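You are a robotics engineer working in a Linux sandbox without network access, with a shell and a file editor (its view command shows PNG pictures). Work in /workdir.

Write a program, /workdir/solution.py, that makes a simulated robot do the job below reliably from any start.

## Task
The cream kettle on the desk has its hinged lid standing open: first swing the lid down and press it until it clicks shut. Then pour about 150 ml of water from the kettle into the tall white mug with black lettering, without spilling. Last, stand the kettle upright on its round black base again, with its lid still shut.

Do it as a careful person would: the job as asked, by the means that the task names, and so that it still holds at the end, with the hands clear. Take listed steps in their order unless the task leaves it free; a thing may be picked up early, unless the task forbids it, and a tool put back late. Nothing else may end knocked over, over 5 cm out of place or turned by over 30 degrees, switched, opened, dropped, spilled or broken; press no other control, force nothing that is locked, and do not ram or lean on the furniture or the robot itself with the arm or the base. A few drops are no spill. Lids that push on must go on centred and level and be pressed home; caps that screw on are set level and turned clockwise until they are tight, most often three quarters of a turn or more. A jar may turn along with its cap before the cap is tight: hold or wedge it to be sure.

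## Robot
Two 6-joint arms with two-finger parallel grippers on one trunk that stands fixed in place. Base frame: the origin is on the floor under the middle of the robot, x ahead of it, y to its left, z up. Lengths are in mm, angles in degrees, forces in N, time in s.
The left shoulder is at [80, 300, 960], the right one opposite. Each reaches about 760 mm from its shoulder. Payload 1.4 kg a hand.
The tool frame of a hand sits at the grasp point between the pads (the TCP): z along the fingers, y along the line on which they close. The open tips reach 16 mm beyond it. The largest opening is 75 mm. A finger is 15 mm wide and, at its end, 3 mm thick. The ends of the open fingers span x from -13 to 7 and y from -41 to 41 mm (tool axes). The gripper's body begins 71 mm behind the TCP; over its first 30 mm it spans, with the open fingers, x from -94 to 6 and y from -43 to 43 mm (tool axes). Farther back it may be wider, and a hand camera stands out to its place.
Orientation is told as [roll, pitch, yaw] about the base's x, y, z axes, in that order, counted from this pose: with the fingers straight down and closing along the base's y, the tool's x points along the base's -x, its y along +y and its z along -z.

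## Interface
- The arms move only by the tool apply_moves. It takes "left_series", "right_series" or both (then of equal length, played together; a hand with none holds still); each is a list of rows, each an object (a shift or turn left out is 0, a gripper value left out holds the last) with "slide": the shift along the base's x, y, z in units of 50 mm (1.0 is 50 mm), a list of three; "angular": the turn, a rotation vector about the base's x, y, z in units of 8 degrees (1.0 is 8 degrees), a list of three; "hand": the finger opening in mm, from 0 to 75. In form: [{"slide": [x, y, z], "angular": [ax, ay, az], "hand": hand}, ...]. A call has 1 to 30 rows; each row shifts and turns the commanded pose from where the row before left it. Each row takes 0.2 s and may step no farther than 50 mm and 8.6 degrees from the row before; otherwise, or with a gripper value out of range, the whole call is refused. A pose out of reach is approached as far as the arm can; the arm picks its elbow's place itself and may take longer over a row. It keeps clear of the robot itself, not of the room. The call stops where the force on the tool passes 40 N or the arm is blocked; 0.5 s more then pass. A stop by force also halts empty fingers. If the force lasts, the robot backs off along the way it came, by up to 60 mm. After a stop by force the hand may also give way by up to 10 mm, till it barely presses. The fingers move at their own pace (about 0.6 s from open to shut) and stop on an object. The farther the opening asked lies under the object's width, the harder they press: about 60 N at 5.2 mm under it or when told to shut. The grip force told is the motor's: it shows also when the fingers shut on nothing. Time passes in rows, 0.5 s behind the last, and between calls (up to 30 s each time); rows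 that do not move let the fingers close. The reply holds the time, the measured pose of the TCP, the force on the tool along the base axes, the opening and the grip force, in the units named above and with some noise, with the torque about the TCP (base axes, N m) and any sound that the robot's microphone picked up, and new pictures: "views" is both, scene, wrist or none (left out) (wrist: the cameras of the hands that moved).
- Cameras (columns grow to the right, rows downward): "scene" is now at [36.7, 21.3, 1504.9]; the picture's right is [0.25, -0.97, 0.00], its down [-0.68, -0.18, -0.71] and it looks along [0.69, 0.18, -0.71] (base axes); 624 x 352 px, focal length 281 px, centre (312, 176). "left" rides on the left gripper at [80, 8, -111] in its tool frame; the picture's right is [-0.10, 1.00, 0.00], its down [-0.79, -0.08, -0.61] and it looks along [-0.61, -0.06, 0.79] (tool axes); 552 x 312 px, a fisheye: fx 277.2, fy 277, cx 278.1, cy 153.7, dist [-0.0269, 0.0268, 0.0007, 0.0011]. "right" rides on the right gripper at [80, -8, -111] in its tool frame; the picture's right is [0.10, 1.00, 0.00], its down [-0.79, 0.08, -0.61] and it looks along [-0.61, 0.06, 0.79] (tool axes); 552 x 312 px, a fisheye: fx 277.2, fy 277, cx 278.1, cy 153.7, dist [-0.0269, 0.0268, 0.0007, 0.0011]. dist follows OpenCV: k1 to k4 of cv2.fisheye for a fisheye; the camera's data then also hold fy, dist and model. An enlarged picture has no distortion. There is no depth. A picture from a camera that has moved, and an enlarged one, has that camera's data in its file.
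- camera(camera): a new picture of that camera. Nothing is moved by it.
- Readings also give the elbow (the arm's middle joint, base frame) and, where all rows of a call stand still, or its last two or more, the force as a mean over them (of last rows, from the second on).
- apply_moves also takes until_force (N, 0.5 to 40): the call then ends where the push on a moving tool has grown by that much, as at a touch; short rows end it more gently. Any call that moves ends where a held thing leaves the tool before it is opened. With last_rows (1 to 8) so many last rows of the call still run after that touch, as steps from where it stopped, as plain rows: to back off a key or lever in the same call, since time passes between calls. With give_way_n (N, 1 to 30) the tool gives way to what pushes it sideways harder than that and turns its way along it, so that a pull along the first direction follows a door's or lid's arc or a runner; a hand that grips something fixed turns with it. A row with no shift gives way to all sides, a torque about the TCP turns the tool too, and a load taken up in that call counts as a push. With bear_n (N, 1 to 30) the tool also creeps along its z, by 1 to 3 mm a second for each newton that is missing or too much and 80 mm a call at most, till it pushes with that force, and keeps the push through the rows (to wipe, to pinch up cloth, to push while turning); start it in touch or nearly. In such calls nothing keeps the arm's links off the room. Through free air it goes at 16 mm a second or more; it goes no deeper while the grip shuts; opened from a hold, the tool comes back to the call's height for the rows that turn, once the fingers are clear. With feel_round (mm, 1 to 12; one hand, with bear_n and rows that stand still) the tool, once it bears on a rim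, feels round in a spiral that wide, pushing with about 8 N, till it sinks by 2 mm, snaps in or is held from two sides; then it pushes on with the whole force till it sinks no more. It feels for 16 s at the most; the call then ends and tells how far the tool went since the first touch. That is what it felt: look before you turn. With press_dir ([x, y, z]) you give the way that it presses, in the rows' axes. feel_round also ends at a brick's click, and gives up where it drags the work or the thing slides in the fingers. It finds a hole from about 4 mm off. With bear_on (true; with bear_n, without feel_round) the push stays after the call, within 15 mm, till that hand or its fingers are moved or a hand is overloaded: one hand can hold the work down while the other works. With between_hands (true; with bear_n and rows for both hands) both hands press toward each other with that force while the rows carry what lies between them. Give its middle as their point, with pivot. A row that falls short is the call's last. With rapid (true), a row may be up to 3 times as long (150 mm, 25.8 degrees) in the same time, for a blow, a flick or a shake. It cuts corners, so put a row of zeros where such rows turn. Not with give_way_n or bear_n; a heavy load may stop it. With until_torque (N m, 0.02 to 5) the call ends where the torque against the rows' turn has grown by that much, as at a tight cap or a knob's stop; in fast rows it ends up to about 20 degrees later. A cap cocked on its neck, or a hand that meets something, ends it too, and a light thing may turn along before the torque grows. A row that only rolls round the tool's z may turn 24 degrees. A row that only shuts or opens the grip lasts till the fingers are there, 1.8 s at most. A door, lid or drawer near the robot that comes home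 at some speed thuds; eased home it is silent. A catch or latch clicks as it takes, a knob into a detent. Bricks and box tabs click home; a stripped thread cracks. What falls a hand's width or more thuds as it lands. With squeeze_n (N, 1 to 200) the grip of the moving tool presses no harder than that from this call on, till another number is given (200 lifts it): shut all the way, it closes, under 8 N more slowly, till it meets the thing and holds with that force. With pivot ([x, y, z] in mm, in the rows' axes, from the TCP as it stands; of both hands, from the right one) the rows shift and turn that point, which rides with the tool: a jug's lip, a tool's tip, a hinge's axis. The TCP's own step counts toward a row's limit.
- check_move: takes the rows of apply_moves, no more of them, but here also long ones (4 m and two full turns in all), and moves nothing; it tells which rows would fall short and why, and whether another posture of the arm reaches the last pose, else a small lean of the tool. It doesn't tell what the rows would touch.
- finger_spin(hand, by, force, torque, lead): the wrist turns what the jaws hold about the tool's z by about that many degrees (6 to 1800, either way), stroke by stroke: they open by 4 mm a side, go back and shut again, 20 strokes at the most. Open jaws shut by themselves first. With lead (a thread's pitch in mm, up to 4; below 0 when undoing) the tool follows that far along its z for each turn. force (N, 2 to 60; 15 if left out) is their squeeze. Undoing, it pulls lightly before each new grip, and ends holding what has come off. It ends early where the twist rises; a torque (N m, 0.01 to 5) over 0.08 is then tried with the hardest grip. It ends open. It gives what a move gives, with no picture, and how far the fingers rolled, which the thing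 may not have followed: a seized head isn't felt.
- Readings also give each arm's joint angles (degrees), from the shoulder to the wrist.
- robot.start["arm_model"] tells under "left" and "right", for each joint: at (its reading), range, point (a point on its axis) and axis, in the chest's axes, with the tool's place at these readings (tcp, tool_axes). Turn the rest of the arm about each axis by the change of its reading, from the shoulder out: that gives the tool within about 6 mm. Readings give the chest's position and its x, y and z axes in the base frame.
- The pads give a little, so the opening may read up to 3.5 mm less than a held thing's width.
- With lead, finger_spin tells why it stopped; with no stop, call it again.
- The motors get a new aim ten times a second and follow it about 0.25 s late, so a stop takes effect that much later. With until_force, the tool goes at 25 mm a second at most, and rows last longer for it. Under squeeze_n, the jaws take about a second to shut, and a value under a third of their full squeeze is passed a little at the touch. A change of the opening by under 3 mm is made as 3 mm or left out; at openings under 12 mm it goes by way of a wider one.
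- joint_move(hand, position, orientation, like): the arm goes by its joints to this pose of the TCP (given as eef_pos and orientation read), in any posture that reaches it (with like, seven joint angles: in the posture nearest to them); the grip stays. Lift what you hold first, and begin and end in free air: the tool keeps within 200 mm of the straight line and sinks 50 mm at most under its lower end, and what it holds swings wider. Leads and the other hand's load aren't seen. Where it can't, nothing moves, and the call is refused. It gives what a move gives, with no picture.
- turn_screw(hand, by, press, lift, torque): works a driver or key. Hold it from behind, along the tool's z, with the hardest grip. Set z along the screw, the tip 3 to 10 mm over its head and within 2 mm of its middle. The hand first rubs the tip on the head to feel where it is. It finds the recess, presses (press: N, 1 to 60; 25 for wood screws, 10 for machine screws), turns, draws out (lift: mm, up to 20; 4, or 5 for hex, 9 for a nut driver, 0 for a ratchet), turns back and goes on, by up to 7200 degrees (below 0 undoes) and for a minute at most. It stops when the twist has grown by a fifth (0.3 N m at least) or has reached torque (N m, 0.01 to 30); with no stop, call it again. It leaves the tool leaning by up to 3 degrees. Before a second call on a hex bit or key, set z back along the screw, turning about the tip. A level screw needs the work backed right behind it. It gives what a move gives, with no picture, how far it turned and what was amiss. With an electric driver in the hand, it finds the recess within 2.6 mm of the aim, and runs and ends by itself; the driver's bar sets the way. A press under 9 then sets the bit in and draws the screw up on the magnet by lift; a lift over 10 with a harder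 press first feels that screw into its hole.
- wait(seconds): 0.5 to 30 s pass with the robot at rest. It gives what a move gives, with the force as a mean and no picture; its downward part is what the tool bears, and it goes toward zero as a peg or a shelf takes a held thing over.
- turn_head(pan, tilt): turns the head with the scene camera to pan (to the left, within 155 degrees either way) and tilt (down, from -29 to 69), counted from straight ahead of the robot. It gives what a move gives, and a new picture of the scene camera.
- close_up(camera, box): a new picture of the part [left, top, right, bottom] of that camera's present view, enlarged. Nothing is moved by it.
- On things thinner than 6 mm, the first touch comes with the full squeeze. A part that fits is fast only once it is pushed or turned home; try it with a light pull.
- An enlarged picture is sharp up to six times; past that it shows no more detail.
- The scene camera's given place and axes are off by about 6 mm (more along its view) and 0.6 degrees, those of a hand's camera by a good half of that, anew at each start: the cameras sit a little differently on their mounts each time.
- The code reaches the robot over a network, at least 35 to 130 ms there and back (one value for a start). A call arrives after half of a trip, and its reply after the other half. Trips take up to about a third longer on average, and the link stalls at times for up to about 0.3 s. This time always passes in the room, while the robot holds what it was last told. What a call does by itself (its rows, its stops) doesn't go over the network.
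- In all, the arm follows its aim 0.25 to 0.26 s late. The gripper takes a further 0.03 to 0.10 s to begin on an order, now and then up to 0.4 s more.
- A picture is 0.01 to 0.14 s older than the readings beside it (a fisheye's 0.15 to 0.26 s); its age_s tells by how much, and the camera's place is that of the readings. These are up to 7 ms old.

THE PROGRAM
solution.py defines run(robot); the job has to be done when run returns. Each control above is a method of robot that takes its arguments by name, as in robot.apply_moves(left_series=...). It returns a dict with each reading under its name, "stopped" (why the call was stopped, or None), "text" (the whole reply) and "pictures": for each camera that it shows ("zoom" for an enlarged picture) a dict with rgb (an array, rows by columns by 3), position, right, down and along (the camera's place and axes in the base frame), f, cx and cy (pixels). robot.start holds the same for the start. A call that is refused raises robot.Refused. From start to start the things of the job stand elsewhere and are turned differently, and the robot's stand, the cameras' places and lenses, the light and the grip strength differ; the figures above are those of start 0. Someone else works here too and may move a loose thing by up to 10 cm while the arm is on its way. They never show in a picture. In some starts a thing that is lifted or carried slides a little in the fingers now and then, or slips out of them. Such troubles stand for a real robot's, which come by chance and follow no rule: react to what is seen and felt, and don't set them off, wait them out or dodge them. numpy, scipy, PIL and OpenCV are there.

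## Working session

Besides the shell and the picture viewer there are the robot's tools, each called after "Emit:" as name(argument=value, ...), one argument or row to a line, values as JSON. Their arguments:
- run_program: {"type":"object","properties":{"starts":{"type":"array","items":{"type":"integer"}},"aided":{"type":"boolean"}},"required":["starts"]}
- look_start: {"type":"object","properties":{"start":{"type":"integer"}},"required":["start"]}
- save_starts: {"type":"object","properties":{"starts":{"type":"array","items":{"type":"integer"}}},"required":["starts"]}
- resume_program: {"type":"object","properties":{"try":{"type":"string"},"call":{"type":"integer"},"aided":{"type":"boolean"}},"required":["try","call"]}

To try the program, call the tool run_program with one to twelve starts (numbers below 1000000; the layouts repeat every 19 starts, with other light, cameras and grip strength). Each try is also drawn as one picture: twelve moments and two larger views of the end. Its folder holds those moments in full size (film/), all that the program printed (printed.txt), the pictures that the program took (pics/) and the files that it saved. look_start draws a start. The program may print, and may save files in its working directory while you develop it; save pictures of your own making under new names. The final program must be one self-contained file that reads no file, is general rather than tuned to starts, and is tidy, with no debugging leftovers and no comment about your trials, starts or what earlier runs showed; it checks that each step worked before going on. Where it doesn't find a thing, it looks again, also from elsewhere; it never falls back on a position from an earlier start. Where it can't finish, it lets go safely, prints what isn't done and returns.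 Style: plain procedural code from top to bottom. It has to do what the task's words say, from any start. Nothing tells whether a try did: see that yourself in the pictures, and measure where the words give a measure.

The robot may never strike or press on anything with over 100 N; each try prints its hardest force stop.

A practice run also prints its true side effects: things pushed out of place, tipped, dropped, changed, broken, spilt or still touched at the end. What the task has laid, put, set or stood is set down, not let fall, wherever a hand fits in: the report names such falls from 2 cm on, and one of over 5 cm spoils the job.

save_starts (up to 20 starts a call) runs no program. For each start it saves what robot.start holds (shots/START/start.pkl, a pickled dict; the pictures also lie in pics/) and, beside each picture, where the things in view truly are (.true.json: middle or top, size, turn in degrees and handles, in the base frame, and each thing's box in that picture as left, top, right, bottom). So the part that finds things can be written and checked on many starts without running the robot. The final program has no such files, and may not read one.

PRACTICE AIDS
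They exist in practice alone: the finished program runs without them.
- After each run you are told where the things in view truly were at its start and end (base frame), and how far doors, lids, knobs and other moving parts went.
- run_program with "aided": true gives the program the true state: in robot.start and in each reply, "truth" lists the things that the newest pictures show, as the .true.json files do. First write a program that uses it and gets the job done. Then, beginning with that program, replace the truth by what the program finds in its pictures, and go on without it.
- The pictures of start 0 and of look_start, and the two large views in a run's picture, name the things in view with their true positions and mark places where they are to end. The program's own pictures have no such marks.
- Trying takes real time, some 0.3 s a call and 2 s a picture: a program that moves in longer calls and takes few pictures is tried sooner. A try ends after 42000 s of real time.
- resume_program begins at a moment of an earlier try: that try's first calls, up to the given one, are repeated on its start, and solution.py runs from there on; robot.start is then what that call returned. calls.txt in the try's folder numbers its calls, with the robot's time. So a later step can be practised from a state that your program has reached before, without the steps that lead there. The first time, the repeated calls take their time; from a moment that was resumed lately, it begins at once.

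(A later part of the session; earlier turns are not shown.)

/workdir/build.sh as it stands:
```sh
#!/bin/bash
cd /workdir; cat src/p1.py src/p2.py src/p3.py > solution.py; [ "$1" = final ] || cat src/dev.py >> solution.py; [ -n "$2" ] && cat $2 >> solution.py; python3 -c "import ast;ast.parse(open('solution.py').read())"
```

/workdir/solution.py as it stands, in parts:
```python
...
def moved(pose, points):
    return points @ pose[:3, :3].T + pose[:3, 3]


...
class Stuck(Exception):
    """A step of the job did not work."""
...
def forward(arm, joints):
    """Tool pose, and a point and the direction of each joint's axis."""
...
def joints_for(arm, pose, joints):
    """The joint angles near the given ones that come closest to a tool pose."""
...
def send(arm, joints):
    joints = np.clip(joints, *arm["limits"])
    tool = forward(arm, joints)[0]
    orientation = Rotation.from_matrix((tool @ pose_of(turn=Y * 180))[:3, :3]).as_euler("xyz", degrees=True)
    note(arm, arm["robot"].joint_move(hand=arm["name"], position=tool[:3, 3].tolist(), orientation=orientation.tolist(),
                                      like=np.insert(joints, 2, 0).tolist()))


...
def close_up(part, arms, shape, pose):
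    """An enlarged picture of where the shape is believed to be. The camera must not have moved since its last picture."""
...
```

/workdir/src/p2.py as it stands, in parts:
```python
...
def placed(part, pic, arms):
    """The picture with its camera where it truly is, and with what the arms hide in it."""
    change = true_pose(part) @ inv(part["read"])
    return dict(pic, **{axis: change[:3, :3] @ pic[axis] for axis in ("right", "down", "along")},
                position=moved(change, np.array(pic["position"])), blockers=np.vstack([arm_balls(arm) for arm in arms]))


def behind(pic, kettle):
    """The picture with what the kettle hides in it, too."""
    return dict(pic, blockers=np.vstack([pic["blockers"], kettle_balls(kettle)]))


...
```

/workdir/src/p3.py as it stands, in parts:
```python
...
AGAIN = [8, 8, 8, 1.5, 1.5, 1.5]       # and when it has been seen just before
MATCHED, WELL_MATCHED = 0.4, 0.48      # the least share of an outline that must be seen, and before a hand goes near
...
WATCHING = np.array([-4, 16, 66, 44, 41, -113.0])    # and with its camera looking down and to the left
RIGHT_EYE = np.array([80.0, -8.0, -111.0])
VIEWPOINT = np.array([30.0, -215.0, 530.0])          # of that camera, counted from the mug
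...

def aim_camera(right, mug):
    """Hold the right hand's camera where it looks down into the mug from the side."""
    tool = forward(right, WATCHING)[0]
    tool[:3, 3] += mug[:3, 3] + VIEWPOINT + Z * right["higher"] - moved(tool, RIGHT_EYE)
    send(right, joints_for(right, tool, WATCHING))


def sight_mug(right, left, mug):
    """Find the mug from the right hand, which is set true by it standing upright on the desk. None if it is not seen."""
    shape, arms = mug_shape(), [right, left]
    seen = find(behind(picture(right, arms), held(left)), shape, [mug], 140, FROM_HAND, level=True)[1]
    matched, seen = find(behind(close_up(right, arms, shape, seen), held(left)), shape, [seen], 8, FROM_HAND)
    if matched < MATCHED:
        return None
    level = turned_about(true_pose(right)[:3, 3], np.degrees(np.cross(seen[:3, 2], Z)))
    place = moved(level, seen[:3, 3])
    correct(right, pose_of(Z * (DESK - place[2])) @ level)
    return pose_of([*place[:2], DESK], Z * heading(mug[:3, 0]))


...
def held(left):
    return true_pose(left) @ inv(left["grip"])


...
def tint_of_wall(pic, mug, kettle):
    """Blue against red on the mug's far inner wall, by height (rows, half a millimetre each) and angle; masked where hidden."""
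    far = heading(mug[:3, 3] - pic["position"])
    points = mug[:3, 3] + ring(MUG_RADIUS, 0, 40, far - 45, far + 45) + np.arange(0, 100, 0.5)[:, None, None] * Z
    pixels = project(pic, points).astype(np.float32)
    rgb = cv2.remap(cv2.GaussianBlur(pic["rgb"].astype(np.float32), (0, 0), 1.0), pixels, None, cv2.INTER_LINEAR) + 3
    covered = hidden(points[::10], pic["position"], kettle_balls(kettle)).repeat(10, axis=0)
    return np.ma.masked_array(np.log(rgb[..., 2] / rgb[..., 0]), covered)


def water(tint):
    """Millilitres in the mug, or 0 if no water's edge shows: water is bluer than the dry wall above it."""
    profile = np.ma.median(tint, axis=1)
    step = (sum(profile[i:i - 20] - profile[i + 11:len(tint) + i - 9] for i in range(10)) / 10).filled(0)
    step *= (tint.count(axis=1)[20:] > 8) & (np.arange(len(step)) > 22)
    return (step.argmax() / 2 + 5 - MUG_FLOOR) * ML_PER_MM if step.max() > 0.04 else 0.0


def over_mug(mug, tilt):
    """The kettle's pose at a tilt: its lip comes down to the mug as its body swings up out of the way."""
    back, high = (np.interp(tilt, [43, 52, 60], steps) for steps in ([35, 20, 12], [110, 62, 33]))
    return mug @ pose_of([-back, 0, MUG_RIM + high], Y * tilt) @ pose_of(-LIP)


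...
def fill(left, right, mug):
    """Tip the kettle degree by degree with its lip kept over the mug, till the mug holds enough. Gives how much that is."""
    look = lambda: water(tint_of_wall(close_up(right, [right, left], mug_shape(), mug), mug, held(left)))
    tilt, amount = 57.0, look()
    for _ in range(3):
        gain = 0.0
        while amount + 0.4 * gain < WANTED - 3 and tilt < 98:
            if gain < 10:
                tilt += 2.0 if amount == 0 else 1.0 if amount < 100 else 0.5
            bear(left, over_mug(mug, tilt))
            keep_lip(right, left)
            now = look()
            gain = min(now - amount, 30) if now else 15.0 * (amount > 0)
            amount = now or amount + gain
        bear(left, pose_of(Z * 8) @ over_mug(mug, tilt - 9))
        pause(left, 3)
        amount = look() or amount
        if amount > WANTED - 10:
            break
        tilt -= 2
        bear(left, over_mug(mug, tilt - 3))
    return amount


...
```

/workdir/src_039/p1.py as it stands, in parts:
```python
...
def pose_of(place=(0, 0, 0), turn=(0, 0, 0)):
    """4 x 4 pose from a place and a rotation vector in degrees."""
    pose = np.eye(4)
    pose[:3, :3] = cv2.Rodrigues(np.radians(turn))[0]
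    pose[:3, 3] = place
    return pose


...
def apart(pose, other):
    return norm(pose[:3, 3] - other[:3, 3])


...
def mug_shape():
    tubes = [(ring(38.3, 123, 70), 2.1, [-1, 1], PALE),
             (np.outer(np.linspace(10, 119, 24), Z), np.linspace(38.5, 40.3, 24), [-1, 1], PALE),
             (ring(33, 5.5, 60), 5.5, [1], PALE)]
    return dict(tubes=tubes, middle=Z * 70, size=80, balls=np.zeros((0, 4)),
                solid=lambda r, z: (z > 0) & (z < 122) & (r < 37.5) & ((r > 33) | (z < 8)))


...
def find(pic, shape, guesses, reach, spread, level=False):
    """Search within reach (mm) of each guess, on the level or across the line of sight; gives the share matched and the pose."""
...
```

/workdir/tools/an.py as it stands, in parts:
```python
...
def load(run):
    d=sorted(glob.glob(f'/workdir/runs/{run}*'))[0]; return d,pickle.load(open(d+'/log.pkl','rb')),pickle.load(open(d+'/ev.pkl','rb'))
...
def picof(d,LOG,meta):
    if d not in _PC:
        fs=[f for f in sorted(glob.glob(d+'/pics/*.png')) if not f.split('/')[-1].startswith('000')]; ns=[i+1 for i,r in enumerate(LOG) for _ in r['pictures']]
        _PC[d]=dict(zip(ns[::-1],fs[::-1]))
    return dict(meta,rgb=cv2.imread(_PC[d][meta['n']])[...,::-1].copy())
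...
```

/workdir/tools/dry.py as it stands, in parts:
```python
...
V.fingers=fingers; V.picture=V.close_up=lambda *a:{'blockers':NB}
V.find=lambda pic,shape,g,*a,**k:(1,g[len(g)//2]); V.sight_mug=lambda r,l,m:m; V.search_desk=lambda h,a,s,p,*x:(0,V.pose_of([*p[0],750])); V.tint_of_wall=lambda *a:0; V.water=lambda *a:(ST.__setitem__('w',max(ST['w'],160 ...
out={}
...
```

View /workdir/runs/041_start13/film.png

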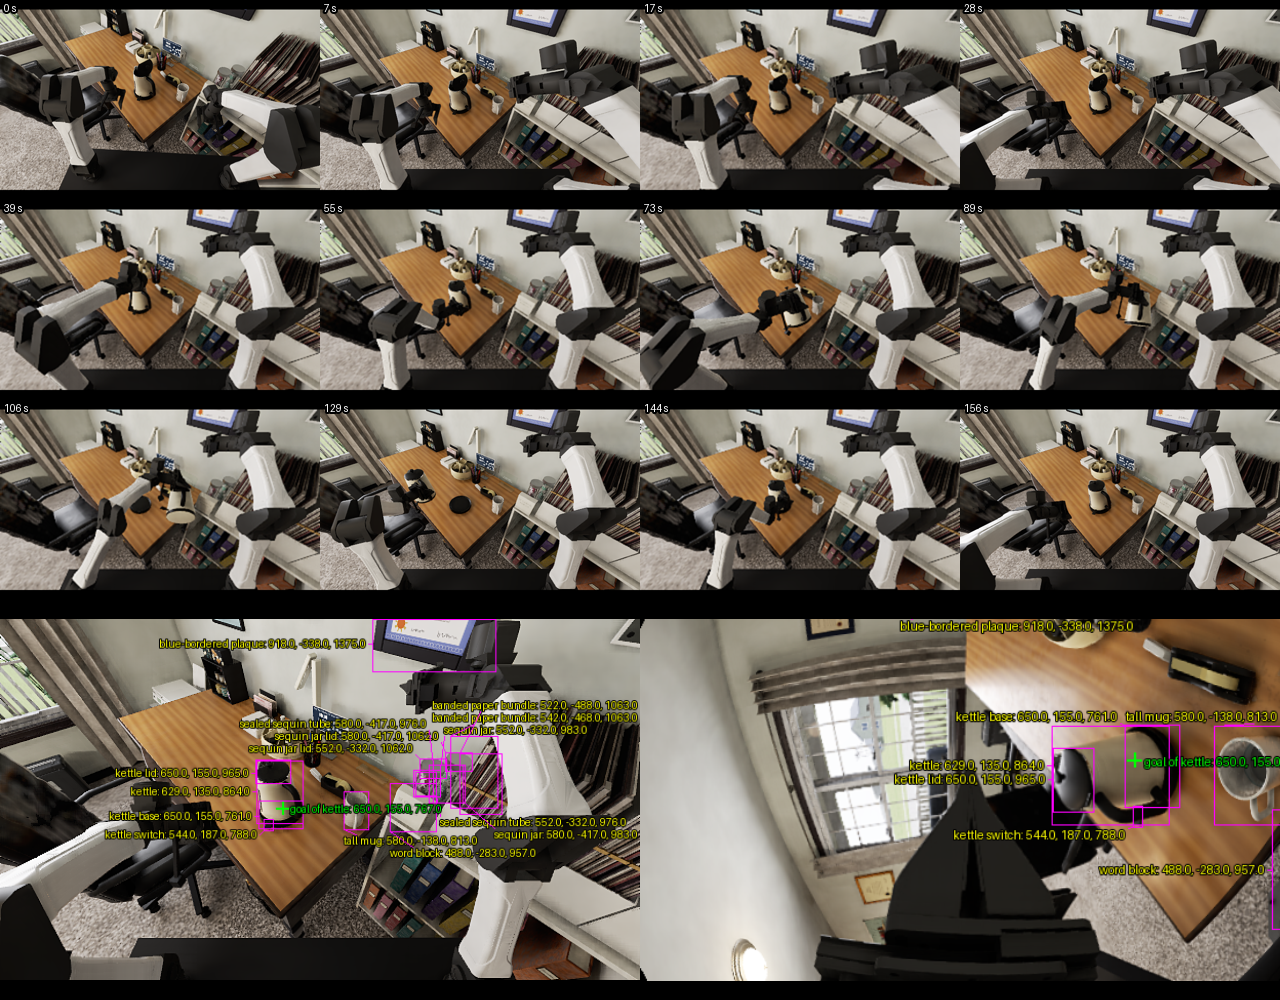

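```bash
cd /workdir/tools; cat > mugfill.py <<'E'
from an import *
A=lambda p:np.c_[p['right'],p['down'],p['along']]
for run in sys.argv[1:]:
    d,LOG,EV=load(run); out=[]; bad=[]
    for i,e in enumerate(EV):
        if e['f']!='water': continue
        F=[x for x in EV[:i] if x['f']=='find' and x['kind']=='kettle'][-1]; raw0=list(LOG[F['pic']['n']-1]['pictures'].values())[0]
        R=A(F['pic'])@inv(A(raw0)); raw=LOG[e['n']-1]['pictures']['zoom']
        pic=dict(raw,**{a:R@raw[a] for a in('right','down','along')},position=F['pic']['position']+R@(np.array(raw['position'])-raw0['position']),blockers=F['pic']['blockers'])
        L=[x for x in EV[:i] if x['f']=='move' and x['arm']=='left'][-1]
        pic=V.behind(picof(d,LOG,pic),L['got']@inv(L['grip']))
        mug=[x for x in EV[:i] if x['f']=='sight_mug'][-1]['out']
        sc,p=V.find(pic,V.mug_shape(),[mug],8,V.AGAIN); out.append(f"{sc:.2f}/{V.apart(p,mug):.0f}")
        for s in ([30,0,0],[0,30,0],[-40,-40,0],[0,-60,0]):
            m2=V.pose_of(s)@mug; sc,p=V.find(pic,V.mug_shape(),[m2],8,V.AGAIN); bad.append((round(sc,2),round(V.apart(p,m2))))
    print(run,*out); print('  displaced',sorted(bad)[-8:])
E
python3 mugfill.py 041_start13 041_start14 041_start15 041_start17; for r in 13 14 15 17; do python3 an.py 041_start$r f | grep -E "pour|put_" | awk '{print $4,$6,$7}' | sed 's/kettle/k/;s/sc=//' | tr '\n' ';' | cut -c1-700; echo; done
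```

```text
041_start13 0.58/0 0.58/1 0.57/1 0.57/1 0.58/0 0.58/0 0.58/0 0.58/0 0.59/1 0.58/0 0.58/0 0.58/0 0.57/0 0.57/0 0.57/0 0.57/0 0.57/0 0.58/0 0.58/0 0.56/0 0.56/0 0.55/0 0.55/0 0.55/0
  displaced [(np.float64(0.15), 12), (np.float64(0.15), 12), (np.float64(0.15), 14), (np.float64(0.15), 14), (np.float64(0.15), 15), (np.float64(0.16), 8), (np.float64(0.16), 11), (np.float64(0.16), 12)]
041_start14 0.61/0 0.61/0 0.61/0 0.61/0 0.62/0 0.63/0 0.63/0 0.63/0 0.63/0 0.63/0 0.64/0 0.64/0 0.64/0 0.63/0 0.63/0 0.63/0 0.64/0 0.64/0 0.64/0 0.64/0 0.63/0
  displaced [(np.float64(0.24), 27), (np.float64(0.24), 27), (np.float64(0.24), 28), (np.float64(0.25), 26), (np.float64(0.26), 23), (np.float64(0.27), 23), (np.float64(0.27), 24), (np.float64(0.41), 20)]
041_start15 0.67/0 0.67/0 0.67/0 0.67/0 0.68/0 0.68/0 0.68/0 0.68/0 0.68/0 0.68/0 0.68/0 0.68/0 0.67/0 0.67/0 0.67/0 0.67/0 0.67/0 0.67/0 0.67/0 0.67/0 0.68/0 0.67/0 0.67/0 0.66/0 0.68/0 0.67/0 0.66/0
  displaced [(np.float64(0.18), 12), (np.float64(0.18), 14), (np.float64(0.19), 14), (np.float64(0.2), 15), (np.float64(0.2), 21), (np.float64(0.21), 19), (np.float64(0.35), 23), (np.float64(0.44), 24)]
041_start17 0.60/0 0.62/0 0.62/0 0.62/0 0.63/0 0.63/0 0.64/0 0.65/0 0.65/0 0.65/0 0.65/0 0.65/0 0.65/0 0.65/0 0.65/0 0.65/0 0.65/0 0.65/0 0.65/0 0.65/0 0.64/0 0.65/0 0.65/0 0.64/0 0.64/0
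  displaced [(np.float64(0.23), 40), (np.float64(0.23), 40), (np.float64(0.23), 41), (np.float64(0.23), 41), (np.float64(0.23), 43), (np.float64(0.23), 44), (np.float64(0.24), 38), (np.float64(0.25), 40)]
k f=951 0.61;k f=802 0.59;mug f=277 0.64;mug f=892 0.63;k f=277 0.51;mug f=277 0.65;mug f=894 0.62;k f=277 0.51;k f=277 0.60;k f=277 0.61;k f=277 0.60;k f=277 0.59;k f=277 0.59;k f=277 0.58;k f=277 0.57;k f=277 0.59;k f=277 0.57;k f=277 0.55;k f=277 0.54;k f=277 0.54;k f=277 0.53;k f=277 0.54;k f=277 0.54;k f=277 0.57;k f=277 0.54;k f=277 0.53;k f=277 0.53;k f=277 0.54;k f=277 0.55;k f=277 0.55;k f=277 0.55;base f=226 0.67;base f=1710 0.63;k f=966 0.59;k f=1002 0.60;k f=1019 0.60;k f=1043 0.59;

k f=950 0.57;k f=760 0.54;mug f=277 0.66;mug f=733 0.65;k f=277 0.53;mug f=277 0.66;mug f=733 0.64;k f=277 0.51;k f=277 0.53;k f=277 0.54;k f=277 0.53;k f=277 0.54;k f=277 0.52;k f=277 0.53;k f=277 0.54;k f=277 0.54;k f=277 0.52;k f=277 0.54;k f=277 0.55;k f=277 0.57;k f=277 0.57;k f=277 0.57;k f=277 0.57;k f=277 0.56;k f=277 0.57;k f=277 0.58;k f=277 0.58;k f=277 0.58;base f=261 0.68;base f=1713 0.64;k f=970 0.59;k f=1006 0.59;k f=1023 0.59;k f=1047 0.55;

k f=927 0.62;k f=757 0.60;mug f=277 0.69;mug f=701 0.69;k f=277 0.60;mug f=277 0.70;mug f=700 0.68;k f=277 0.57;k f=277 0.51;k f=277 0.51;k f=277 0.58;k f=277 0.57;k f=277 0.57;k f=277 0.60;k f=277 0.60;k f=277 0.53;k f=277 0.55;k f=277 0.54;k f=277 0.55;k f=277 0.54;k f=277 0.53;k f=277 0.56;k f=277 0.53;k f=277 0.55;k f=277 0.51;k f=277 0.50;k f=277 0.51;k f=277 0.52;k f=277 0.51;k f=277 0.52;k f=277 0.51;k f=277 0.50;k f=277 0.50;base f=254 0.69;base f=1651 0.62;k f=921 0.63;k f=961 0.59;k f=975 0.58;k f=1000 0.59;

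k f=919 0.60;k f=747 0.62;mug f=277 0.64;mug f=675 0.66;k f=277 0.50;mug f=277 0.65;mug f=675 0.65;k f=277 0.54;k f=277 0.54;k f=277 0.55;k f=277 0.52;k f=277 0.51;k f=277 0.51;k f=277 0.52;k f=277 0.54;k f=277 0.53;k f=277 0.54;k f=277 0.53;k f=277 0.54;k f=277 0.56;k f=277 0.55;k f=277 0.57;k f=277 0.57;k f=277 0.56;k f=277 0.55;k f=277 0.57;k f=277 0.57;k f=277 0.57;k f=277 0.55;k f=277 0.55;k f=277 0.55;k f=277 0.56;base f=260 0.68;base f=1662 0.63;k f=927 0.60;k f=967 0.59;k f=983 0.60;k f=1011 0.62;
<string>:108: RuntimeWarning: Mean of empty slice.
numpy/_core/_methods.py:144: RuntimeWarning: invalid value encountered in scalar divide
  ret = ret.dtype.type(ret / rcount)
```

```bash
cd /workdir; python3 - <<'E'
p=open('src/p3.py').read()
old=p[p.index('def aim_camera'):p.index('def sight_mug')]
p=p.replace(old,'''def aim_camera(right, mug):
    """Hold the right hand's camera where it looks down into the mug from the side; higher up if there is no way there."""
    for _ in range(3):
        tool = forward(right, WATCHING)[0]
        tool[:3, 3] += mug[:3, 3] + VIEWPOINT + Z * right["higher"] - moved(tool, RIGHT_EYE)
        try:
            return send(right, joints_for(right, tool, WATCHING))
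        except right["robot"].Refused:
            right["higher"] += 35
    raise Stuck("the right hand's camera could not be brought over the mug")


''')
p=p.replace('''def over_mug(mug, tilt):''','''def gauge(right, left, mug):
    """Millilitres in the mug, which must still stand where it did."""
    pic = close_up(right, [right, left], mug_shape(), mug)
    matched, seen = find(behind(pic, held(left)), mug_shape(), [mug], 8, AGAIN)
    if matched < MATCHED or apart(seen, mug) > 12:
        raise Stuck("the mug is no longer where it was")
    return water(tint_of_wall(pic, mug, held(left)))


def over_mug(mug, tilt):''')
p=p.replace('''    look = lambda: water(tint_of_wall(close_up(right, [right, left], mug_shape(), mug), mug, held(left)))
    tilt, amount = 57.0, look()
''','''    tilt, amount = 57.0, gauge(right, left, mug)
''')
p=p.replace("            now = look()\n","            now = gauge(right, left, mug)\n").replace("amount = look() or amount","amount = gauge(right, left, mug) or amount")
open('src/p3.py','w').write(p)
E
./build.sh final; python3 - <<'E'
import ast,re,collections
s=open('/workdir/solution.py').read(); t=ast.parse(s)
names=collections.Counter(n.id for n in ast.walk(t) if isinstance(n,ast.Name) and isinstance(n.ctx,ast.Load))
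for n in t.body:
    if isinstance(n,ast.FunctionDef):
        if not names[n.name]: print('unused fn',n.name)
        loads={x.id for x in ast.walk(n) if isinstance(x,ast.Name) and isinstance(x.ctx,ast.Load)}
        for x in ast.walk(n):
            if isinstance(x,ast.Name) and isinstance(x.ctx,ast.Store) and x.id not in loads and x.id!='_': print('unused local',n.name,x.id)
            if isinstance(x,ast.arg) and x.arg not in loads: print('unused arg',n.name,x.arg)
    if isinstance(n,ast.Assign):
        for x in ast.walk(n.targets[0]):
            if isinstance(x,ast.Name) and not names[x.id]: print('unused const',x.id)
print(len(s.splitlines()),max(map(len,s.splitlines())))
E
cd tools; sed -i 's/V.find=lambda pic,shape,g,\*a,\*\*k:(1,g\[len(g)\/\/2\])/V.find=lambda pic,shape,g,*a,**k:(1,g[len(g)\/\/2]); V.behind=lambda p,k:p/' dry.py; python3 dry.py | head -5
```

```text
unused fn run
871 136
parked [395.5 301.3 944.7] [ 0.7 -0.2 -0.7]
start-shelf [(-3, 'park', 18), (2, 'park', 16), (41, 'park', 2)]
-ik [(-20, 'park', 16), (0, 'back', 0), (0, 'back', 1)]
right-kettle [(181, 'park', 16), (246, 'park', 7), (246, 'park', 8)]
arms [(126, 'pour', 1), (132, 'pour', 12), (132, 'pour', 13)]
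```

Emit:
run_program(
  starts=[1000,1001,1002,1003,1004,1005],
)

```text
start 1000: the program ran to its end; ended at 155 s after 213 calls; force stops 0; side effects: none; picture: runs/042_start1000/film.png
truly, at the start (base frame, mm): kettle lid middle [613.0, 118.0, 1022.0], turned to 81.7 degrees (shut 0.0, open 82.0); kettle middle [628.0, 133.0, 864.0], turned -135.0 degrees; tall mug middle [587.0, -132.0, 813.0], turned 129.0 degrees; word block middle [488.0, -283.0, 957.0], turned -135.0 degrees; kettle switch middle [543.0, 185.0, 788.0], turned to 0.0 degrees (shut 0.0, open 14.0); sequin jar middle [552.0, -332.0, 983.0], turned -135.0 degrees; sealed sequin tube middle [552.0, -332.0, 976.0], turned -135.0 degrees; kettle base middle [651.0, 156.0, 761.0], turned -135.0 degrees; sequin jar lid middle [552.0, -332.0, 1062.0], turned -135.0 degrees; sequin jar middle [580.0, -417.0, 983.0], turned -135.0 degrees; sealed sequin tube middle [580.0, -417.0, 976.0], turned -135.0 degrees; desk top right drawer middle [601.0, 160.0, 636.0], slid to 0.0 (shut 0.0, open 330.0); paper holder middle [513.0, -499.0, 1025.0], turned -135.0 degrees; banded paper bundle middle [542.0, -468.0, 1063.0], turned -135.0 degrees; banded paper bundle middle [522.0, -488.0, 1063.0], turned -135.0 degrees; sequin jar lid middle [580.0, -417.0, 1062.0], turned -135.0 degrees
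truly, at the end (base frame, mm): kettle lid middle [650.0, 153.0, 965.0], turned to -0.0 degrees (shut 0.0, open 82.0); kettle middle [630.0, 133.0, 864.0], turned -135.0 degrees; tall mug middle [587.0, -132.0, 813.0], turned 129.0 degrees; sequin jar lid middle [552.0, -332.0, 1062.0], turned -135.0 degrees; kettle switch middle [544.0, 184.0, 788.0], turned to 0.0 degrees (shut 0.0, open 14.0); sequin jar lid middle [580.0, -417.0, 1062.0], turned -135.0 degrees; sealed sequin tube middle [552.0, -332.0, 976.0], turned -135.0 degrees; sequin jar middle [552.0, -332.0, 983.0], turned -135.0 degrees; banded paper bundle middle [542.0, -468.0, 1063.0], turned -135.0 degrees; word block middle [488.0, -283.0, 957.0], turned -135.0 degrees; banded paper bundle middle [522.0, -488.0, 1063.0], turned -135.0 degrees; sealed sequin tube middle [580.0, -417.0, 976.0], turned -135.0 degrees; sequin jar middle [580.0, -417.0, 983.0], turned -135.0 degrees; banded paper bundle middle [502.0, -508.0, 1063.0], turned -135.0 degrees; kettle base middle [649.0, 155.0, 761.0], turned -135.0 degrees; blue-bordered plaque middle [918.0, -338.0, 1375.0], turned -135.0 degrees
truly, parts that move: kettle lid turns from 0 (shut) to 82 (open) degrees: 81.7 at the start, -0 to 81.7 on the way, -0 at the end; kettle switch turns from 0 (shut) to 14 (open) degrees: 0 at the start, 0 to 0 on the way, 0 at the end; desk top right drawer slides from 0 (shut) to 330 (open) mm: 0 at the start, 0 to 0 on the way, 0 at the end
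The mug holds about 162 ml.

start 1001: the program ran to its end; ended at 155 s after 195 calls; force stops 0; side effects: none; picture: runs/042_start1001/film.png
truly, at the start (base frame, mm): kettle lid middle [613.0, 118.0, 1022.0], turned to 81.7 degrees (shut 0.0, open 82.0); kettle middle [628.0, 133.0, 864.0], turned -135.0 degrees; tall mug middle [580.0, -138.0, 813.0], turned 176.0 degrees; word block middle [488.0, -283.0, 957.0], turned -135.0 degrees; kettle switch middle [543.0, 185.0, 788.0], turned to 0.0 degrees (shut 0.0, open 14.0); sequin jar middle [552.0, -332.0, 983.0], turned -135.0 degrees; sealed sequin tube middle [552.0, -332.0, 976.0], turned -135.0 degrees; kettle base middle [651.0, 156.0, 761.0], turned -135.0 degrees; sequin jar lid middle [552.0, -332.0, 1062.0], turned -135.0 degrees; sequin jar middle [580.0, -417.0, 983.0], turned -135.0 degrees; sealed sequin tube middle [580.0, -417.0, 976.0], turned -135.0 degrees; desk top right drawer middle [601.0, 160.0, 636.0], slid to 0.0 (shut 0.0, open 330.0); paper holder middle [513.0, -499.0, 1025.0], turned -135.0 degrees; banded paper bundle middle [542.0, -468.0, 1063.0], turned -135.0 degrees; banded paper bundle middle [522.0, -488.0, 1063.0], turned -135.0 degrees; sequin jar lid middle [580.0, -417.0, 1062.0], turned -135.0 degrees
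truly, at the end (base frame, mm): kettle lid middle [651.0, 155.0, 965.0], turned to -0.0 degrees (shut 0.0, open 82.0); kettle middle [631.0, 135.0, 864.0], turned -134.0 degrees; tall mug middle [580.0, -138.0, 813.0], turned 176.0 degrees; sequin jar lid middle [552.0, -332.0, 1062.0], turned -135.0 degrees; kettle switch middle [544.0, 184.0, 788.0], turned to 0.0 degrees (shut 0.0, open 14.0); sequin jar lid middle [580.0, -417.0, 1062.0], turned -135.0 degrees; sealed sequin tube middle [552.0, -332.0, 976.0], turned -135.0 degrees; sequin jar middle [552.0, -332.0, 983.0], turned -135.0 degrees; banded paper bundle middle [542.0, -468.0, 1063.0], turned -135.0 degrees; word block middle [488.0, -283.0, 957.0], turned -135.0 degrees; banded paper bundle middle [522.0, -488.0, 1063.0], turned -135.0 degrees; sealed sequin tube middle [580.0, -417.0, 976.0], turned -135.0 degrees; sequin jar middle [580.0, -417.0, 983.0], turned -135.0 degrees; kettle base middle [651.0, 156.0, 761.0], turned -135.0 degrees; blue-bordered plaque middle [918.0, -338.0, 1375.0], turned -135.0 degrees; banded paper bundle middle [502.0, -508.0, 1063.0], turned -135.0 degrees
truly, parts that move: kettle lid turns from 0 (shut) to 82 (open) degrees: 81.7 at the start, -0 to 81.7 on the way, -0 at the end; kettle switch turns from 0 (shut) to 14 (open) degrees: 0 at the start, 0 to 0 on the way, 0 at the end; desk top right drawer slides from 0 (shut) to 330 (open) mm: 0 at the start, 0 to 0 on the way, 0 at the end
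The mug holds about 143 ml.

start 1002: the program ran to its end; ended at 144 s after 193 calls; force stops 0; side effects: none; picture: runs/042_start1002/film.png
truly, at the start (base frame, mm): kettle lid middle [613.0, 118.0, 1022.0], turned to 81.7 degrees (shut 0.0, open 82.0); kettle middle [628.0, 133.0, 864.0], turned -135.0 degrees; tall mug middle [514.0, -98.0, 813.0], turned 145.0 degrees; word block middle [488.0, -283.0, 957.0], turned -135.0 degrees; kettle switch middle [543.0, 185.0, 788.0], turned to 0.0 degrees (shut 0.0, open 14.0); sequin jar middle [552.0, -332.0, 983.0], turned -135.0 degrees; sealed sequin tube middle [552.0, -332.0, 976.0], turned -135.0 degrees; kettle base middle [651.0, 156.0, 761.0], turned -135.0 degrees; sequin jar lid middle [552.0, -332.0, 1062.0], turned -135.0 degrees; sequin jar middle [580.0, -417.0, 983.0], turned -135.0 degrees; sealed sequin tube middle [580.0, -417.0, 976.0], turned -135.0 degrees; desk top right drawer middle [601.0, 160.0, 636.0], slid to 0.0 (shut 0.0, open 330.0); paper holder middle [513.0, -499.0, 1025.0], turned -135.0 degrees; banded paper bundle middle [542.0, -468.0, 1063.0], turned -135.0 degrees; banded paper bundle middle [522.0, -488.0, 1063.0], turned -135.0 degrees; sequin jar lid middle [580.0, -417.0, 1062.0], turned -135.0 degrees
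truly, at the end (base frame, mm): kettle lid middle [650.0, 153.0, 965.0], turned to -0.0 degrees (shut 0.0, open 82.0); kettle middle [630.0, 134.0, 864.0], turned -134.0 degrees; tall mug middle [514.0, -98.0, 813.0], turned 145.0 degrees; sequin jar lid middle [552.0, -332.0, 1062.0], turned -135.0 degrees; kettle switch middle [544.0, 184.0, 788.0], turned to 0.0 degrees (shut 0.0, open 14.0); sequin jar lid middle [580.0, -417.0, 1062.0], turned -135.0 degrees; sealed sequin tube middle [552.0, -332.0, 976.0], turned -135.0 degrees; sequin jar middle [552.0, -332.0, 983.0], turned -135.0 degrees; word block middle [488.0, -283.0, 957.0], turned -135.0 degrees; banded paper bundle middle [542.0, -468.0, 1063.0], turned -135.0 degrees; banded paper bundle middle [522.0, -488.0, 1063.0], turned -135.0 degrees; sealed sequin tube middle [580.0, -417.0, 976.0], turned -135.0 degrees; sequin jar middle [580.0, -417.0, 983.0], turned -135.0 degrees; kettle base middle [651.0, 156.0, 761.0], turned -135.0 degrees; banded paper bundle middle [502.0, -508.0, 1063.0], turned -135.0 degrees; banded paper bundle middle [482.0, -528.0, 1063.0], turned -135.0 degrees
truly, parts that move: kettle lid turns from 0 (shut) to 82 (open) degrees: 81.7 at the start, -0 to 81.7 on the way, -0 at the end; kettle switch turns from 0 (shut) to 14 (open) degrees: 0 at the start, 0 to 0 on the way, 0 at the end; desk top right drawer slides from 0 (shut) to 330 (open) mm: 0 at the start, 0 to 0 on the way, 0 at the end
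The mug holds about 145 ml.

start 1003: the program ran to its end; ended at 146 s after 192 calls; force stops 0; side effects: none; picture: runs/042_start1003/film.png
truly, at the start (base frame, mm): kettle lid middle [578.0, 82.0, 1022.0], turned to 81.7 degrees (shut 0.0, open 82.0); kettle middle [593.0, 98.0, 864.0], turned -135.0 degrees; tall mug middle [531.0, -134.0, 813.0], turned 134.0 degrees; word block middle [453.0, -318.0, 957.0], turned -135.0 degrees; kettle switch middle [508.0, 149.0, 788.0], turned to 0.0 degrees (shut 0.0, open 14.0); sequin jar middle [516.0, -368.0, 983.0], turned -135.0 degrees; sealed sequin tube middle [516.0, -368.0, 976.0], turned -135.0 degrees; sequin jar lid middle [516.0, -368.0, 1062.0], turned -135.0 degrees; kettle base middle [615.0, 120.0, 761.0], turned -135.0 degrees; sequin jar middle [544.0, -453.0, 983.0], turned -135.0 degrees; sealed sequin tube middle [544.0, -453.0, 976.0], turned -135.0 degrees; desk top right drawer middle [566.0, 125.0, 636.0], slid to 0.0 (shut 0.0, open 330.0); sequin jar lid middle [544.0, -453.0, 1062.0], turned -135.0 degrees; paper holder middle [477.0, -534.0, 1025.0], turned -135.0 degrees; banded paper bundle middle [506.0, -503.0, 1063.0], turned -135.0 degrees; banded paper bundle middle [486.0, -523.0, 1063.0], turned -135.0 degrees
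truly, at the end (base frame, mm): kettle lid middle [617.0, 116.0, 965.0], turned to -0.0 degrees (shut 0.0, open 82.0); kettle middle [597.0, 96.0, 864.0], turned -135.0 degrees; tall mug middle [531.0, -134.0, 813.0], turned 134.0 degrees; kettle base top [615.0, 120.0, 767.0], turned -15.0 degrees; sequin jar lid middle [516.0, -368.0, 1062.0], turned -135.0 degrees; kettle switch middle [512.0, 148.0, 788.0], turned to 0.0 degrees (shut 0.0, open 14.0); sequin jar lid middle [544.0, -453.0, 1062.0], turned -135.0 degrees; sealed sequin tube middle [516.0, -368.0, 976.0], turned -135.0 degrees; sequin jar middle [516.0, -368.0, 983.0], turned -135.0 degrees; word block middle [453.0, -318.0, 957.0], turned -135.0 degrees; banded paper bundle middle [506.0, -503.0, 1063.0], turned -135.0 degrees; sealed sequin tube middle [544.0, -453.0, 976.0], turned -135.0 degrees; sequin jar middle [544.0, -453.0, 983.0], turned -135.0 degrees; kettle base middle [615.0, 120.0, 761.0], turned -135.0 degrees; banded paper bundle middle [486.0, -523.0, 1063.0], turned -135.0 degrees; blue-bordered plaque middle [882.0, -373.0, 1375.0], turned -135.0 degrees
truly, parts that move: kettle lid turns from 0 (shut) to 82 (open) degrees: 81.7 at the start, -0 to 81.7 on the way, -0 at the end; kettle switch turns from 0 (shut) to 14 (open) degrees: 0 at the start, 0 to 0 on the way, 0 at the end; desk top right drawer slides from 0 (shut) to 330 (open) mm: 0 at the start, 0 to 0 on the way, 0 at the end
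The mug holds about 151 ml.

start 1004: the program ran to its end; ended at 188 s after 217 calls; force stops 1, the hardest at 40 N; side effects: none; picture: runs/042_start1004/film.png
truly, at the start (base frame, mm): kettle lid middle [543.0, 118.0, 1022.0], turned to 81.7 degrees (shut 0.0, open 82.0); kettle middle [558.0, 133.0, 864.0], turned -135.0 degrees; tall mug middle [452.0, -91.0, 813.0], turned 172.0 degrees; word block middle [417.0, -282.0, 957.0], turned -136.0 degrees; kettle switch middle [472.0, 185.0, 788.0], turned to 0.0 degrees (shut 0.0, open 14.0); sequin jar lid middle [481.0, -332.0, 1062.0], turned -135.0 degrees; sealed sequin tube middle [509.0, -417.0, 976.0], turned -135.0 degrees; kettle base middle [580.0, 156.0, 761.0], turned -135.0 degrees; tape dispenser middle [693.0, -85.0, 786.0], turned -130.0 degrees; sequin jar lid middle [509.0, -417.0, 1062.0], turned -135.0 degrees; glass award middle [792.0, -255.0, 832.0], turned -138.0 degrees; banded paper bundle middle [471.0, -468.0, 1063.0], turned -135.0 degrees; paper holder middle [442.0, -499.0, 1025.0], turned -135.0 degrees; scrapbook album middle [460.0, -434.0, 631.0], turned -134.0 degrees; banded paper bundle middle [451.0, -488.0, 1063.0], turned -135.0 degrees; banded paper bundle middle [431.0, -508.0, 1063.0], turned -135.0 degrees
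truly, at the end (base frame, mm): kettle lid middle [579.0, 152.0, 965.0], turned to -0.0 degrees (shut 0.0, open 82.0); kettle middle [558.0, 132.0, 864.0], turned -135.0 degrees; tall mug middle [452.0, -91.0, 813.0], turned 172.0 degrees; kettle base top [580.0, 155.0, 767.0], turned -15.0 degrees; kettle switch middle [473.0, 184.0, 788.0], turned to 0.0 degrees (shut 0.0, open 14.0); sequin jar lid middle [481.0, -332.0, 1062.0], turned -135.0 degrees; sequin jar lid middle [509.0, -417.0, 1062.0], turned -135.0 degrees; sealed sequin tube middle [481.0, -332.0, 976.0], turned -135.0 degrees; sequin jar middle [481.0, -332.0, 983.0], turned -135.0 degrees; word block middle [417.0, -282.0, 957.0], turned -136.0 degrees; kettle base middle [580.0, 155.0, 761.0], turned -135.0 degrees; banded paper bundle middle [471.0, -468.0, 1063.0], turned -135.0 degrees; sealed sequin tube middle [509.0, -417.0, 976.0], turned -135.0 degrees; sequin jar middle [509.0, -417.0, 983.0], turned -135.0 degrees; banded paper bundle middle [451.0, -488.0, 1063.0], turned -135.0 degrees; banded paper bundle middle [431.0, -508.0, 1063.0], turned -135.0 degrees
truly, parts that move: kettle lid turns from 0 (shut) to 82 (open) degrees: 81.7 at the start, -0 to 81.7 on the way, -0 at the end; kettle switch turns from 0 (shut) to 14 (open) degrees: 0 at the start, 0 to 0 on the way, 0 at the end
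Trouble: the left arm was stopped: stopped (left hand): the force on the tool passed its limit at 40 N (the readings are from after the stop); the commanded pose is now the measured one.
The mug holds about 147 ml.

start 1005: the program ran to its end; ended at 134 s after 189 calls; force stops 0; side effects: none; picture: runs/042_start1005/film.png
truly, at the start (base frame, mm): kettle lid middle [578.0, 82.0, 1022.0], turned to 81.7 degrees (shut 0.0, open 82.0); kettle middle [593.0, 98.0, 864.0], turned -135.0 degrees; tall mug middle [487.0, -45.0, 813.0], turned 133.0 degrees; word block middle [453.0, -318.0, 957.0], turned -135.0 degrees; kettle switch middle [508.0, 149.0, 788.0], turned to 0.0 degrees (shut 0.0, open 14.0); sequin jar middle [516.0, -368.0, 983.0], turned -135.0 degrees; sealed sequin tube middle [516.0, -368.0, 976.0], turned -135.0 degrees; sequin jar lid middle [516.0, -368.0, 1062.0], turned -135.0 degrees; kettle base middle [615.0, 120.0, 761.0], turned -135.0 degrees; sequin jar middle [544.0, -453.0, 983.0], turned -135.0 degrees; sealed sequin tube middle [544.0, -453.0, 976.0], turned -135.0 degrees; desk top right drawer middle [566.0, 125.0, 636.0], slid to 0.0 (shut 0.0, open 330.0); sequin jar lid middle [544.0, -453.0, 1062.0], turned -135.0 degrees; paper holder middle [477.0, -534.0, 1025.0], turned -135.0 degrees; banded paper bundle middle [506.0, -503.0, 1063.0], turned -135.0 degrees; banded paper bundle middle [486.0, -523.0, 1063.0], turned -135.0 degrees
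truly, at the end (base frame, mm): kettle lid middle [614.0, 118.0, 965.0], turned to -0.0 degrees (shut 0.0, open 82.0); kettle middle [594.0, 98.0, 864.0], turned -135.0 degrees; tall mug middle [487.0, -45.0, 813.0], turned 133.0 degrees; kettle switch middle [509.0, 149.0, 788.0], turned to 0.0 degrees (shut 0.0, open 14.0); sequin jar lid middle [516.0, -368.0, 1062.0], turned -135.0 degrees; kettle base middle [615.0, 120.0, 761.0], turned -135.0 degrees; word block middle [453.0, -318.0, 957.0], turned -135.0 degrees; sealed sequin tube middle [516.0, -368.0, 976.0], turned -135.0 degrees; sequin jar middle [516.0, -368.0, 983.0], turned -135.0 degrees; sequin jar lid middle [544.0, -453.0, 1062.0], turned -135.0 degrees; banded paper bundle middle [506.0, -503.0, 1063.0], turned -135.0 degrees; sealed sequin tube middle [544.0, -453.0, 976.0], turned -135.0 degrees; sequin jar middle [544.0, -453.0, 983.0], turned -135.0 degrees; banded paper bundle middle [486.0, -523.0, 1063.0], turned -135.0 degrees; banded paper bundle middle [467.0, -543.0, 1063.0], turned -135.0 degrees; blue-bordered plaque middle [882.0, -373.0, 1375.0], turned -135.0 degrees
truly, parts that move: kettle lid turns from 0 (shut) to 82 (open) degrees: 81.7 at the start, -0 to 81.7 on the way, -0 at the end; kettle switch turns from 0 (shut) to 14 (open) degrees: 0 at the start, 0 to 0 on the way, 0 at the end; desk top right drawer slides from 0 (shut) to 330 (open) mm: 0 at the start, 0 to 0 on the way, 0 at the end
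The mug holds about 147 ml.
```

```bash
cd /workdir; ls runs/042_start1004 runs/042_start1004/pics | head -30; cat runs/042_start1004/printed.txt; head -75 runs/042_start1004/calls.txt | cut -c1-210
```

```text
runs/042_start1004:
calls.txt
film
film.png
pics
printed.txt
solution.py

runs/042_start1004/pics:
000_left.json
000_left.png
000_right.json
000_right.png
000_scene.json
000_scene.png
006_scene.json
006_scene.png
007_scene.json
007_scene.png
008_zoom.json
008_zoom.png
009_scene.json
009_scene.png
010_scene.json
010_scene.png
011_zoom.json
011_zoom.png
017_left.json
017_left.png
049_scene.json
Trouble: the left arm was stopped: stopped (left hand): the force on the tool passed its limit at 40 N (the readings are from after the stop); the commanded pose is now the measured one.
The mug holds about 147 ml.
1 1.0 s joint_move
2 2.4 s joint_move
3 4.0 s joint_move
4 6.0 s apply_moves
5 7.4 s turn_head
6 7.7 s camera
7 11.4 s close_up
8 13.0 s turn_head
9 13.2 s camera
10 13.6 s close_up
11 14.7 s joint_move
12 16.7 s apply_moves
13 17.9 s joint_move
14 19.2 s wait
15 19.4 s camera
16 20.7 s joint_move
17 21.6 s joint_move
18 22.5 s joint_move
19 23.4 s joint_move
20 24.3 s joint_move
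21 25.2 s joint_move
22 26.1 s joint_move
23 27.4 s joint_move
24 28.4 s joint_move
25 29.2 s joint_move
26 30.1 s joint_move
27 31.0 s joint_move
28 31.9 s joint_move
29 32.7 s joint_move
30 33.6 s joint_move
31 34.7 s joint_move
32 36.8 s wait
33 37.7 s joint_move
34 39.3 s apply_moves
35 40.4 s joint_move
36 41.4 s joint_move
37 42.5 s joint_move
38 43.6 s joint_move
39 45.5 s joint_move
40 46.6 s joint_move
41 48.0 s apply_moves
42 49.2 s turn_head
43 49.3 s camera
44 53.3 s close_up
45 55.1 s turn_head
46 55.2 s camera
47 55.6 s close_up
48 56.7 s joint_move
49 58.4 s apply_moves
50 59.6 s joint_move
51 60.9 s wait
52 61.0 s camera
53 62.8 s joint_move
54 63.6 s joint_move
55 64.6 s joint_move
56 65.4 s joint_move
57 66.3 s joint_move
58 67.2 s joint_move
59 68.5 s joint_move
60 69.4 s joint_move
61 70.2 s joint_move
62 71.4 s joint_move
63 73.1 s apply_moves
64 74.2 s joint_move
65 75.0 s joint_move
66 76.4 s wait
67 76.5 s camera
68 78.1 s joint_move
69 79.0 s joint_move
70 80.3 s wait
71 80.5 s camera
72 81.5 s joint_move
73 82.5 s joint_move
74 83.4 s joint_move
75 85.1 s apply_moves
```

View /workdir/runs/042_start1004/film.png

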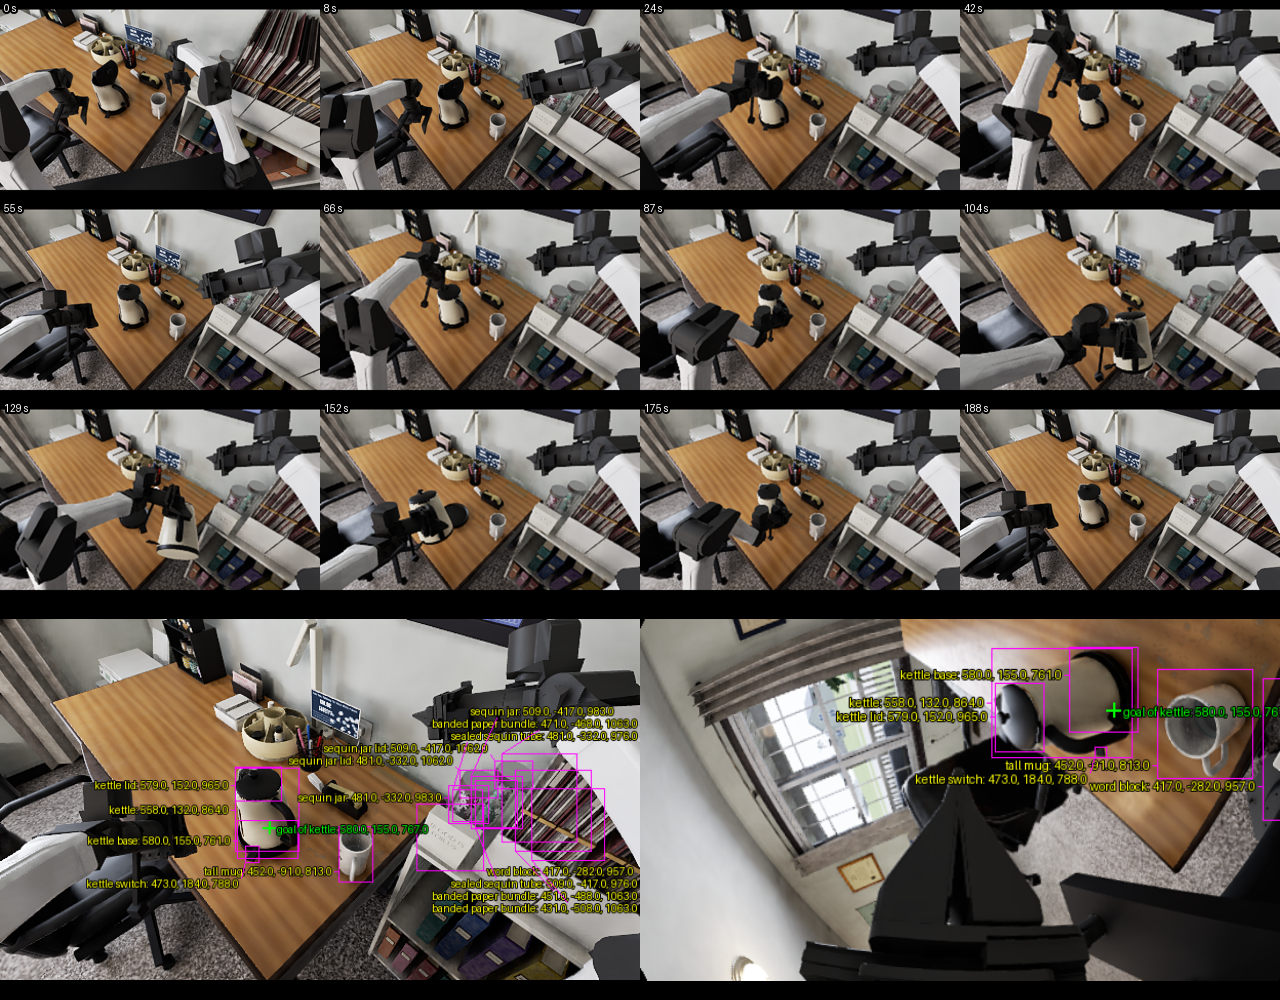

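```bash
cd /workdir; cp solution.py final_042.py; cp -r src src_042; cat > exp22.py <<'E'

def take_kettle(left, kettle): raise KeyboardInterrupt
_run2 = _run
def _run(robot):
    try: _run2(robot)
    except KeyboardInterrupt: print("lid only")
E
./build.sh dev exp22.py
```

```text
(no output)
```

Emit:
run_program(
  starts=[1004],
  aided=true,
)

```text
start 1004: the program ran to its end; ended at 38 s after 34 calls; force stops 0; side effects: none; picture: runs/043_start1004/film.png
truly, at the start (base frame, mm): kettle lid middle [543.0, 118.0, 1022.0], turned to 81.7 degrees (shut 0.0, open 82.0); kettle middle [558.0, 133.0, 864.0], turned -135.0 degrees; tall mug middle [452.0, -91.0, 813.0], turned 172.0 degrees; word block middle [417.0, -282.0, 957.0], turned -136.0 degrees; kettle switch middle [472.0, 185.0, 788.0], turned to 0.0 degrees (shut 0.0, open 14.0); sequin jar lid middle [481.0, -332.0, 1062.0], turned -135.0 degrees; sealed sequin tube middle [509.0, -417.0, 976.0], turned -135.0 degrees; kettle base middle [580.0, 156.0, 761.0], turned -135.0 degrees; tape dispenser middle [693.0, -85.0, 786.0], turned -130.0 degrees; sequin jar lid middle [509.0, -417.0, 1062.0], turned -135.0 degrees; glass award middle [792.0, -255.0, 832.0], turned -138.0 degrees; banded paper bundle middle [471.0, -468.0, 1063.0], turned -135.0 degrees; paper holder middle [442.0, -499.0, 1025.0], turned -135.0 degrees; scrapbook album middle [460.0, -434.0, 631.0], turned -134.0 degrees; banded paper bundle middle [451.0, -488.0, 1063.0], turned -135.0 degrees; banded paper bundle middle [431.0, -508.0, 1063.0], turned -135.0 degrees
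truly, at the end (base frame, mm): kettle lid middle [578.0, 153.0, 965.0], turned to -0.0 degrees (shut 0.0, open 82.0); kettle middle [558.0, 133.0, 864.0], turned -135.0 degrees; tall mug middle [452.0, -91.0, 813.0], turned 172.0 degrees; sequin jar lid middle [481.0, -332.0, 1062.0], turned -135.0 degrees; kettle switch middle [472.0, 185.0, 788.0], turned to 0.0 degrees (shut 0.0, open 14.0); sequin jar lid middle [509.0, -417.0, 1062.0], turned -135.0 degrees; sealed sequin tube middle [481.0, -332.0, 976.0], turned -135.0 degrees; sequin jar middle [481.0, -332.0, 983.0], turned -135.0 degrees; word block middle [417.0, -282.0, 957.0], turned -136.0 degrees; banded paper bundle middle [471.0, -468.0, 1063.0], turned -135.0 degrees; kettle base middle [580.0, 156.0, 761.0], turned -135.0 degrees; sealed sequin tube middle [509.0, -417.0, 976.0], turned -135.0 degrees; sequin jar middle [509.0, -417.0, 983.0], turned -135.0 degrees; banded paper bundle middle [451.0, -488.0, 1063.0], turned -135.0 degrees; banded paper bundle middle [431.0, -508.0, 1063.0], turned -135.0 degrees; banded paper bundle middle [412.0, -528.0, 1063.0], turned -135.0 degrees
truly, parts that move: kettle lid turns from 0 (shut) to 82 (open) degrees: 81.7 at the start, -0 to 81.7 on the way, -0 at the end; kettle switch turns from 0 (shut) to 14 (open) degrees: 0 at the start, 0 to 0 on the way, 0 at the end
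lid only
```

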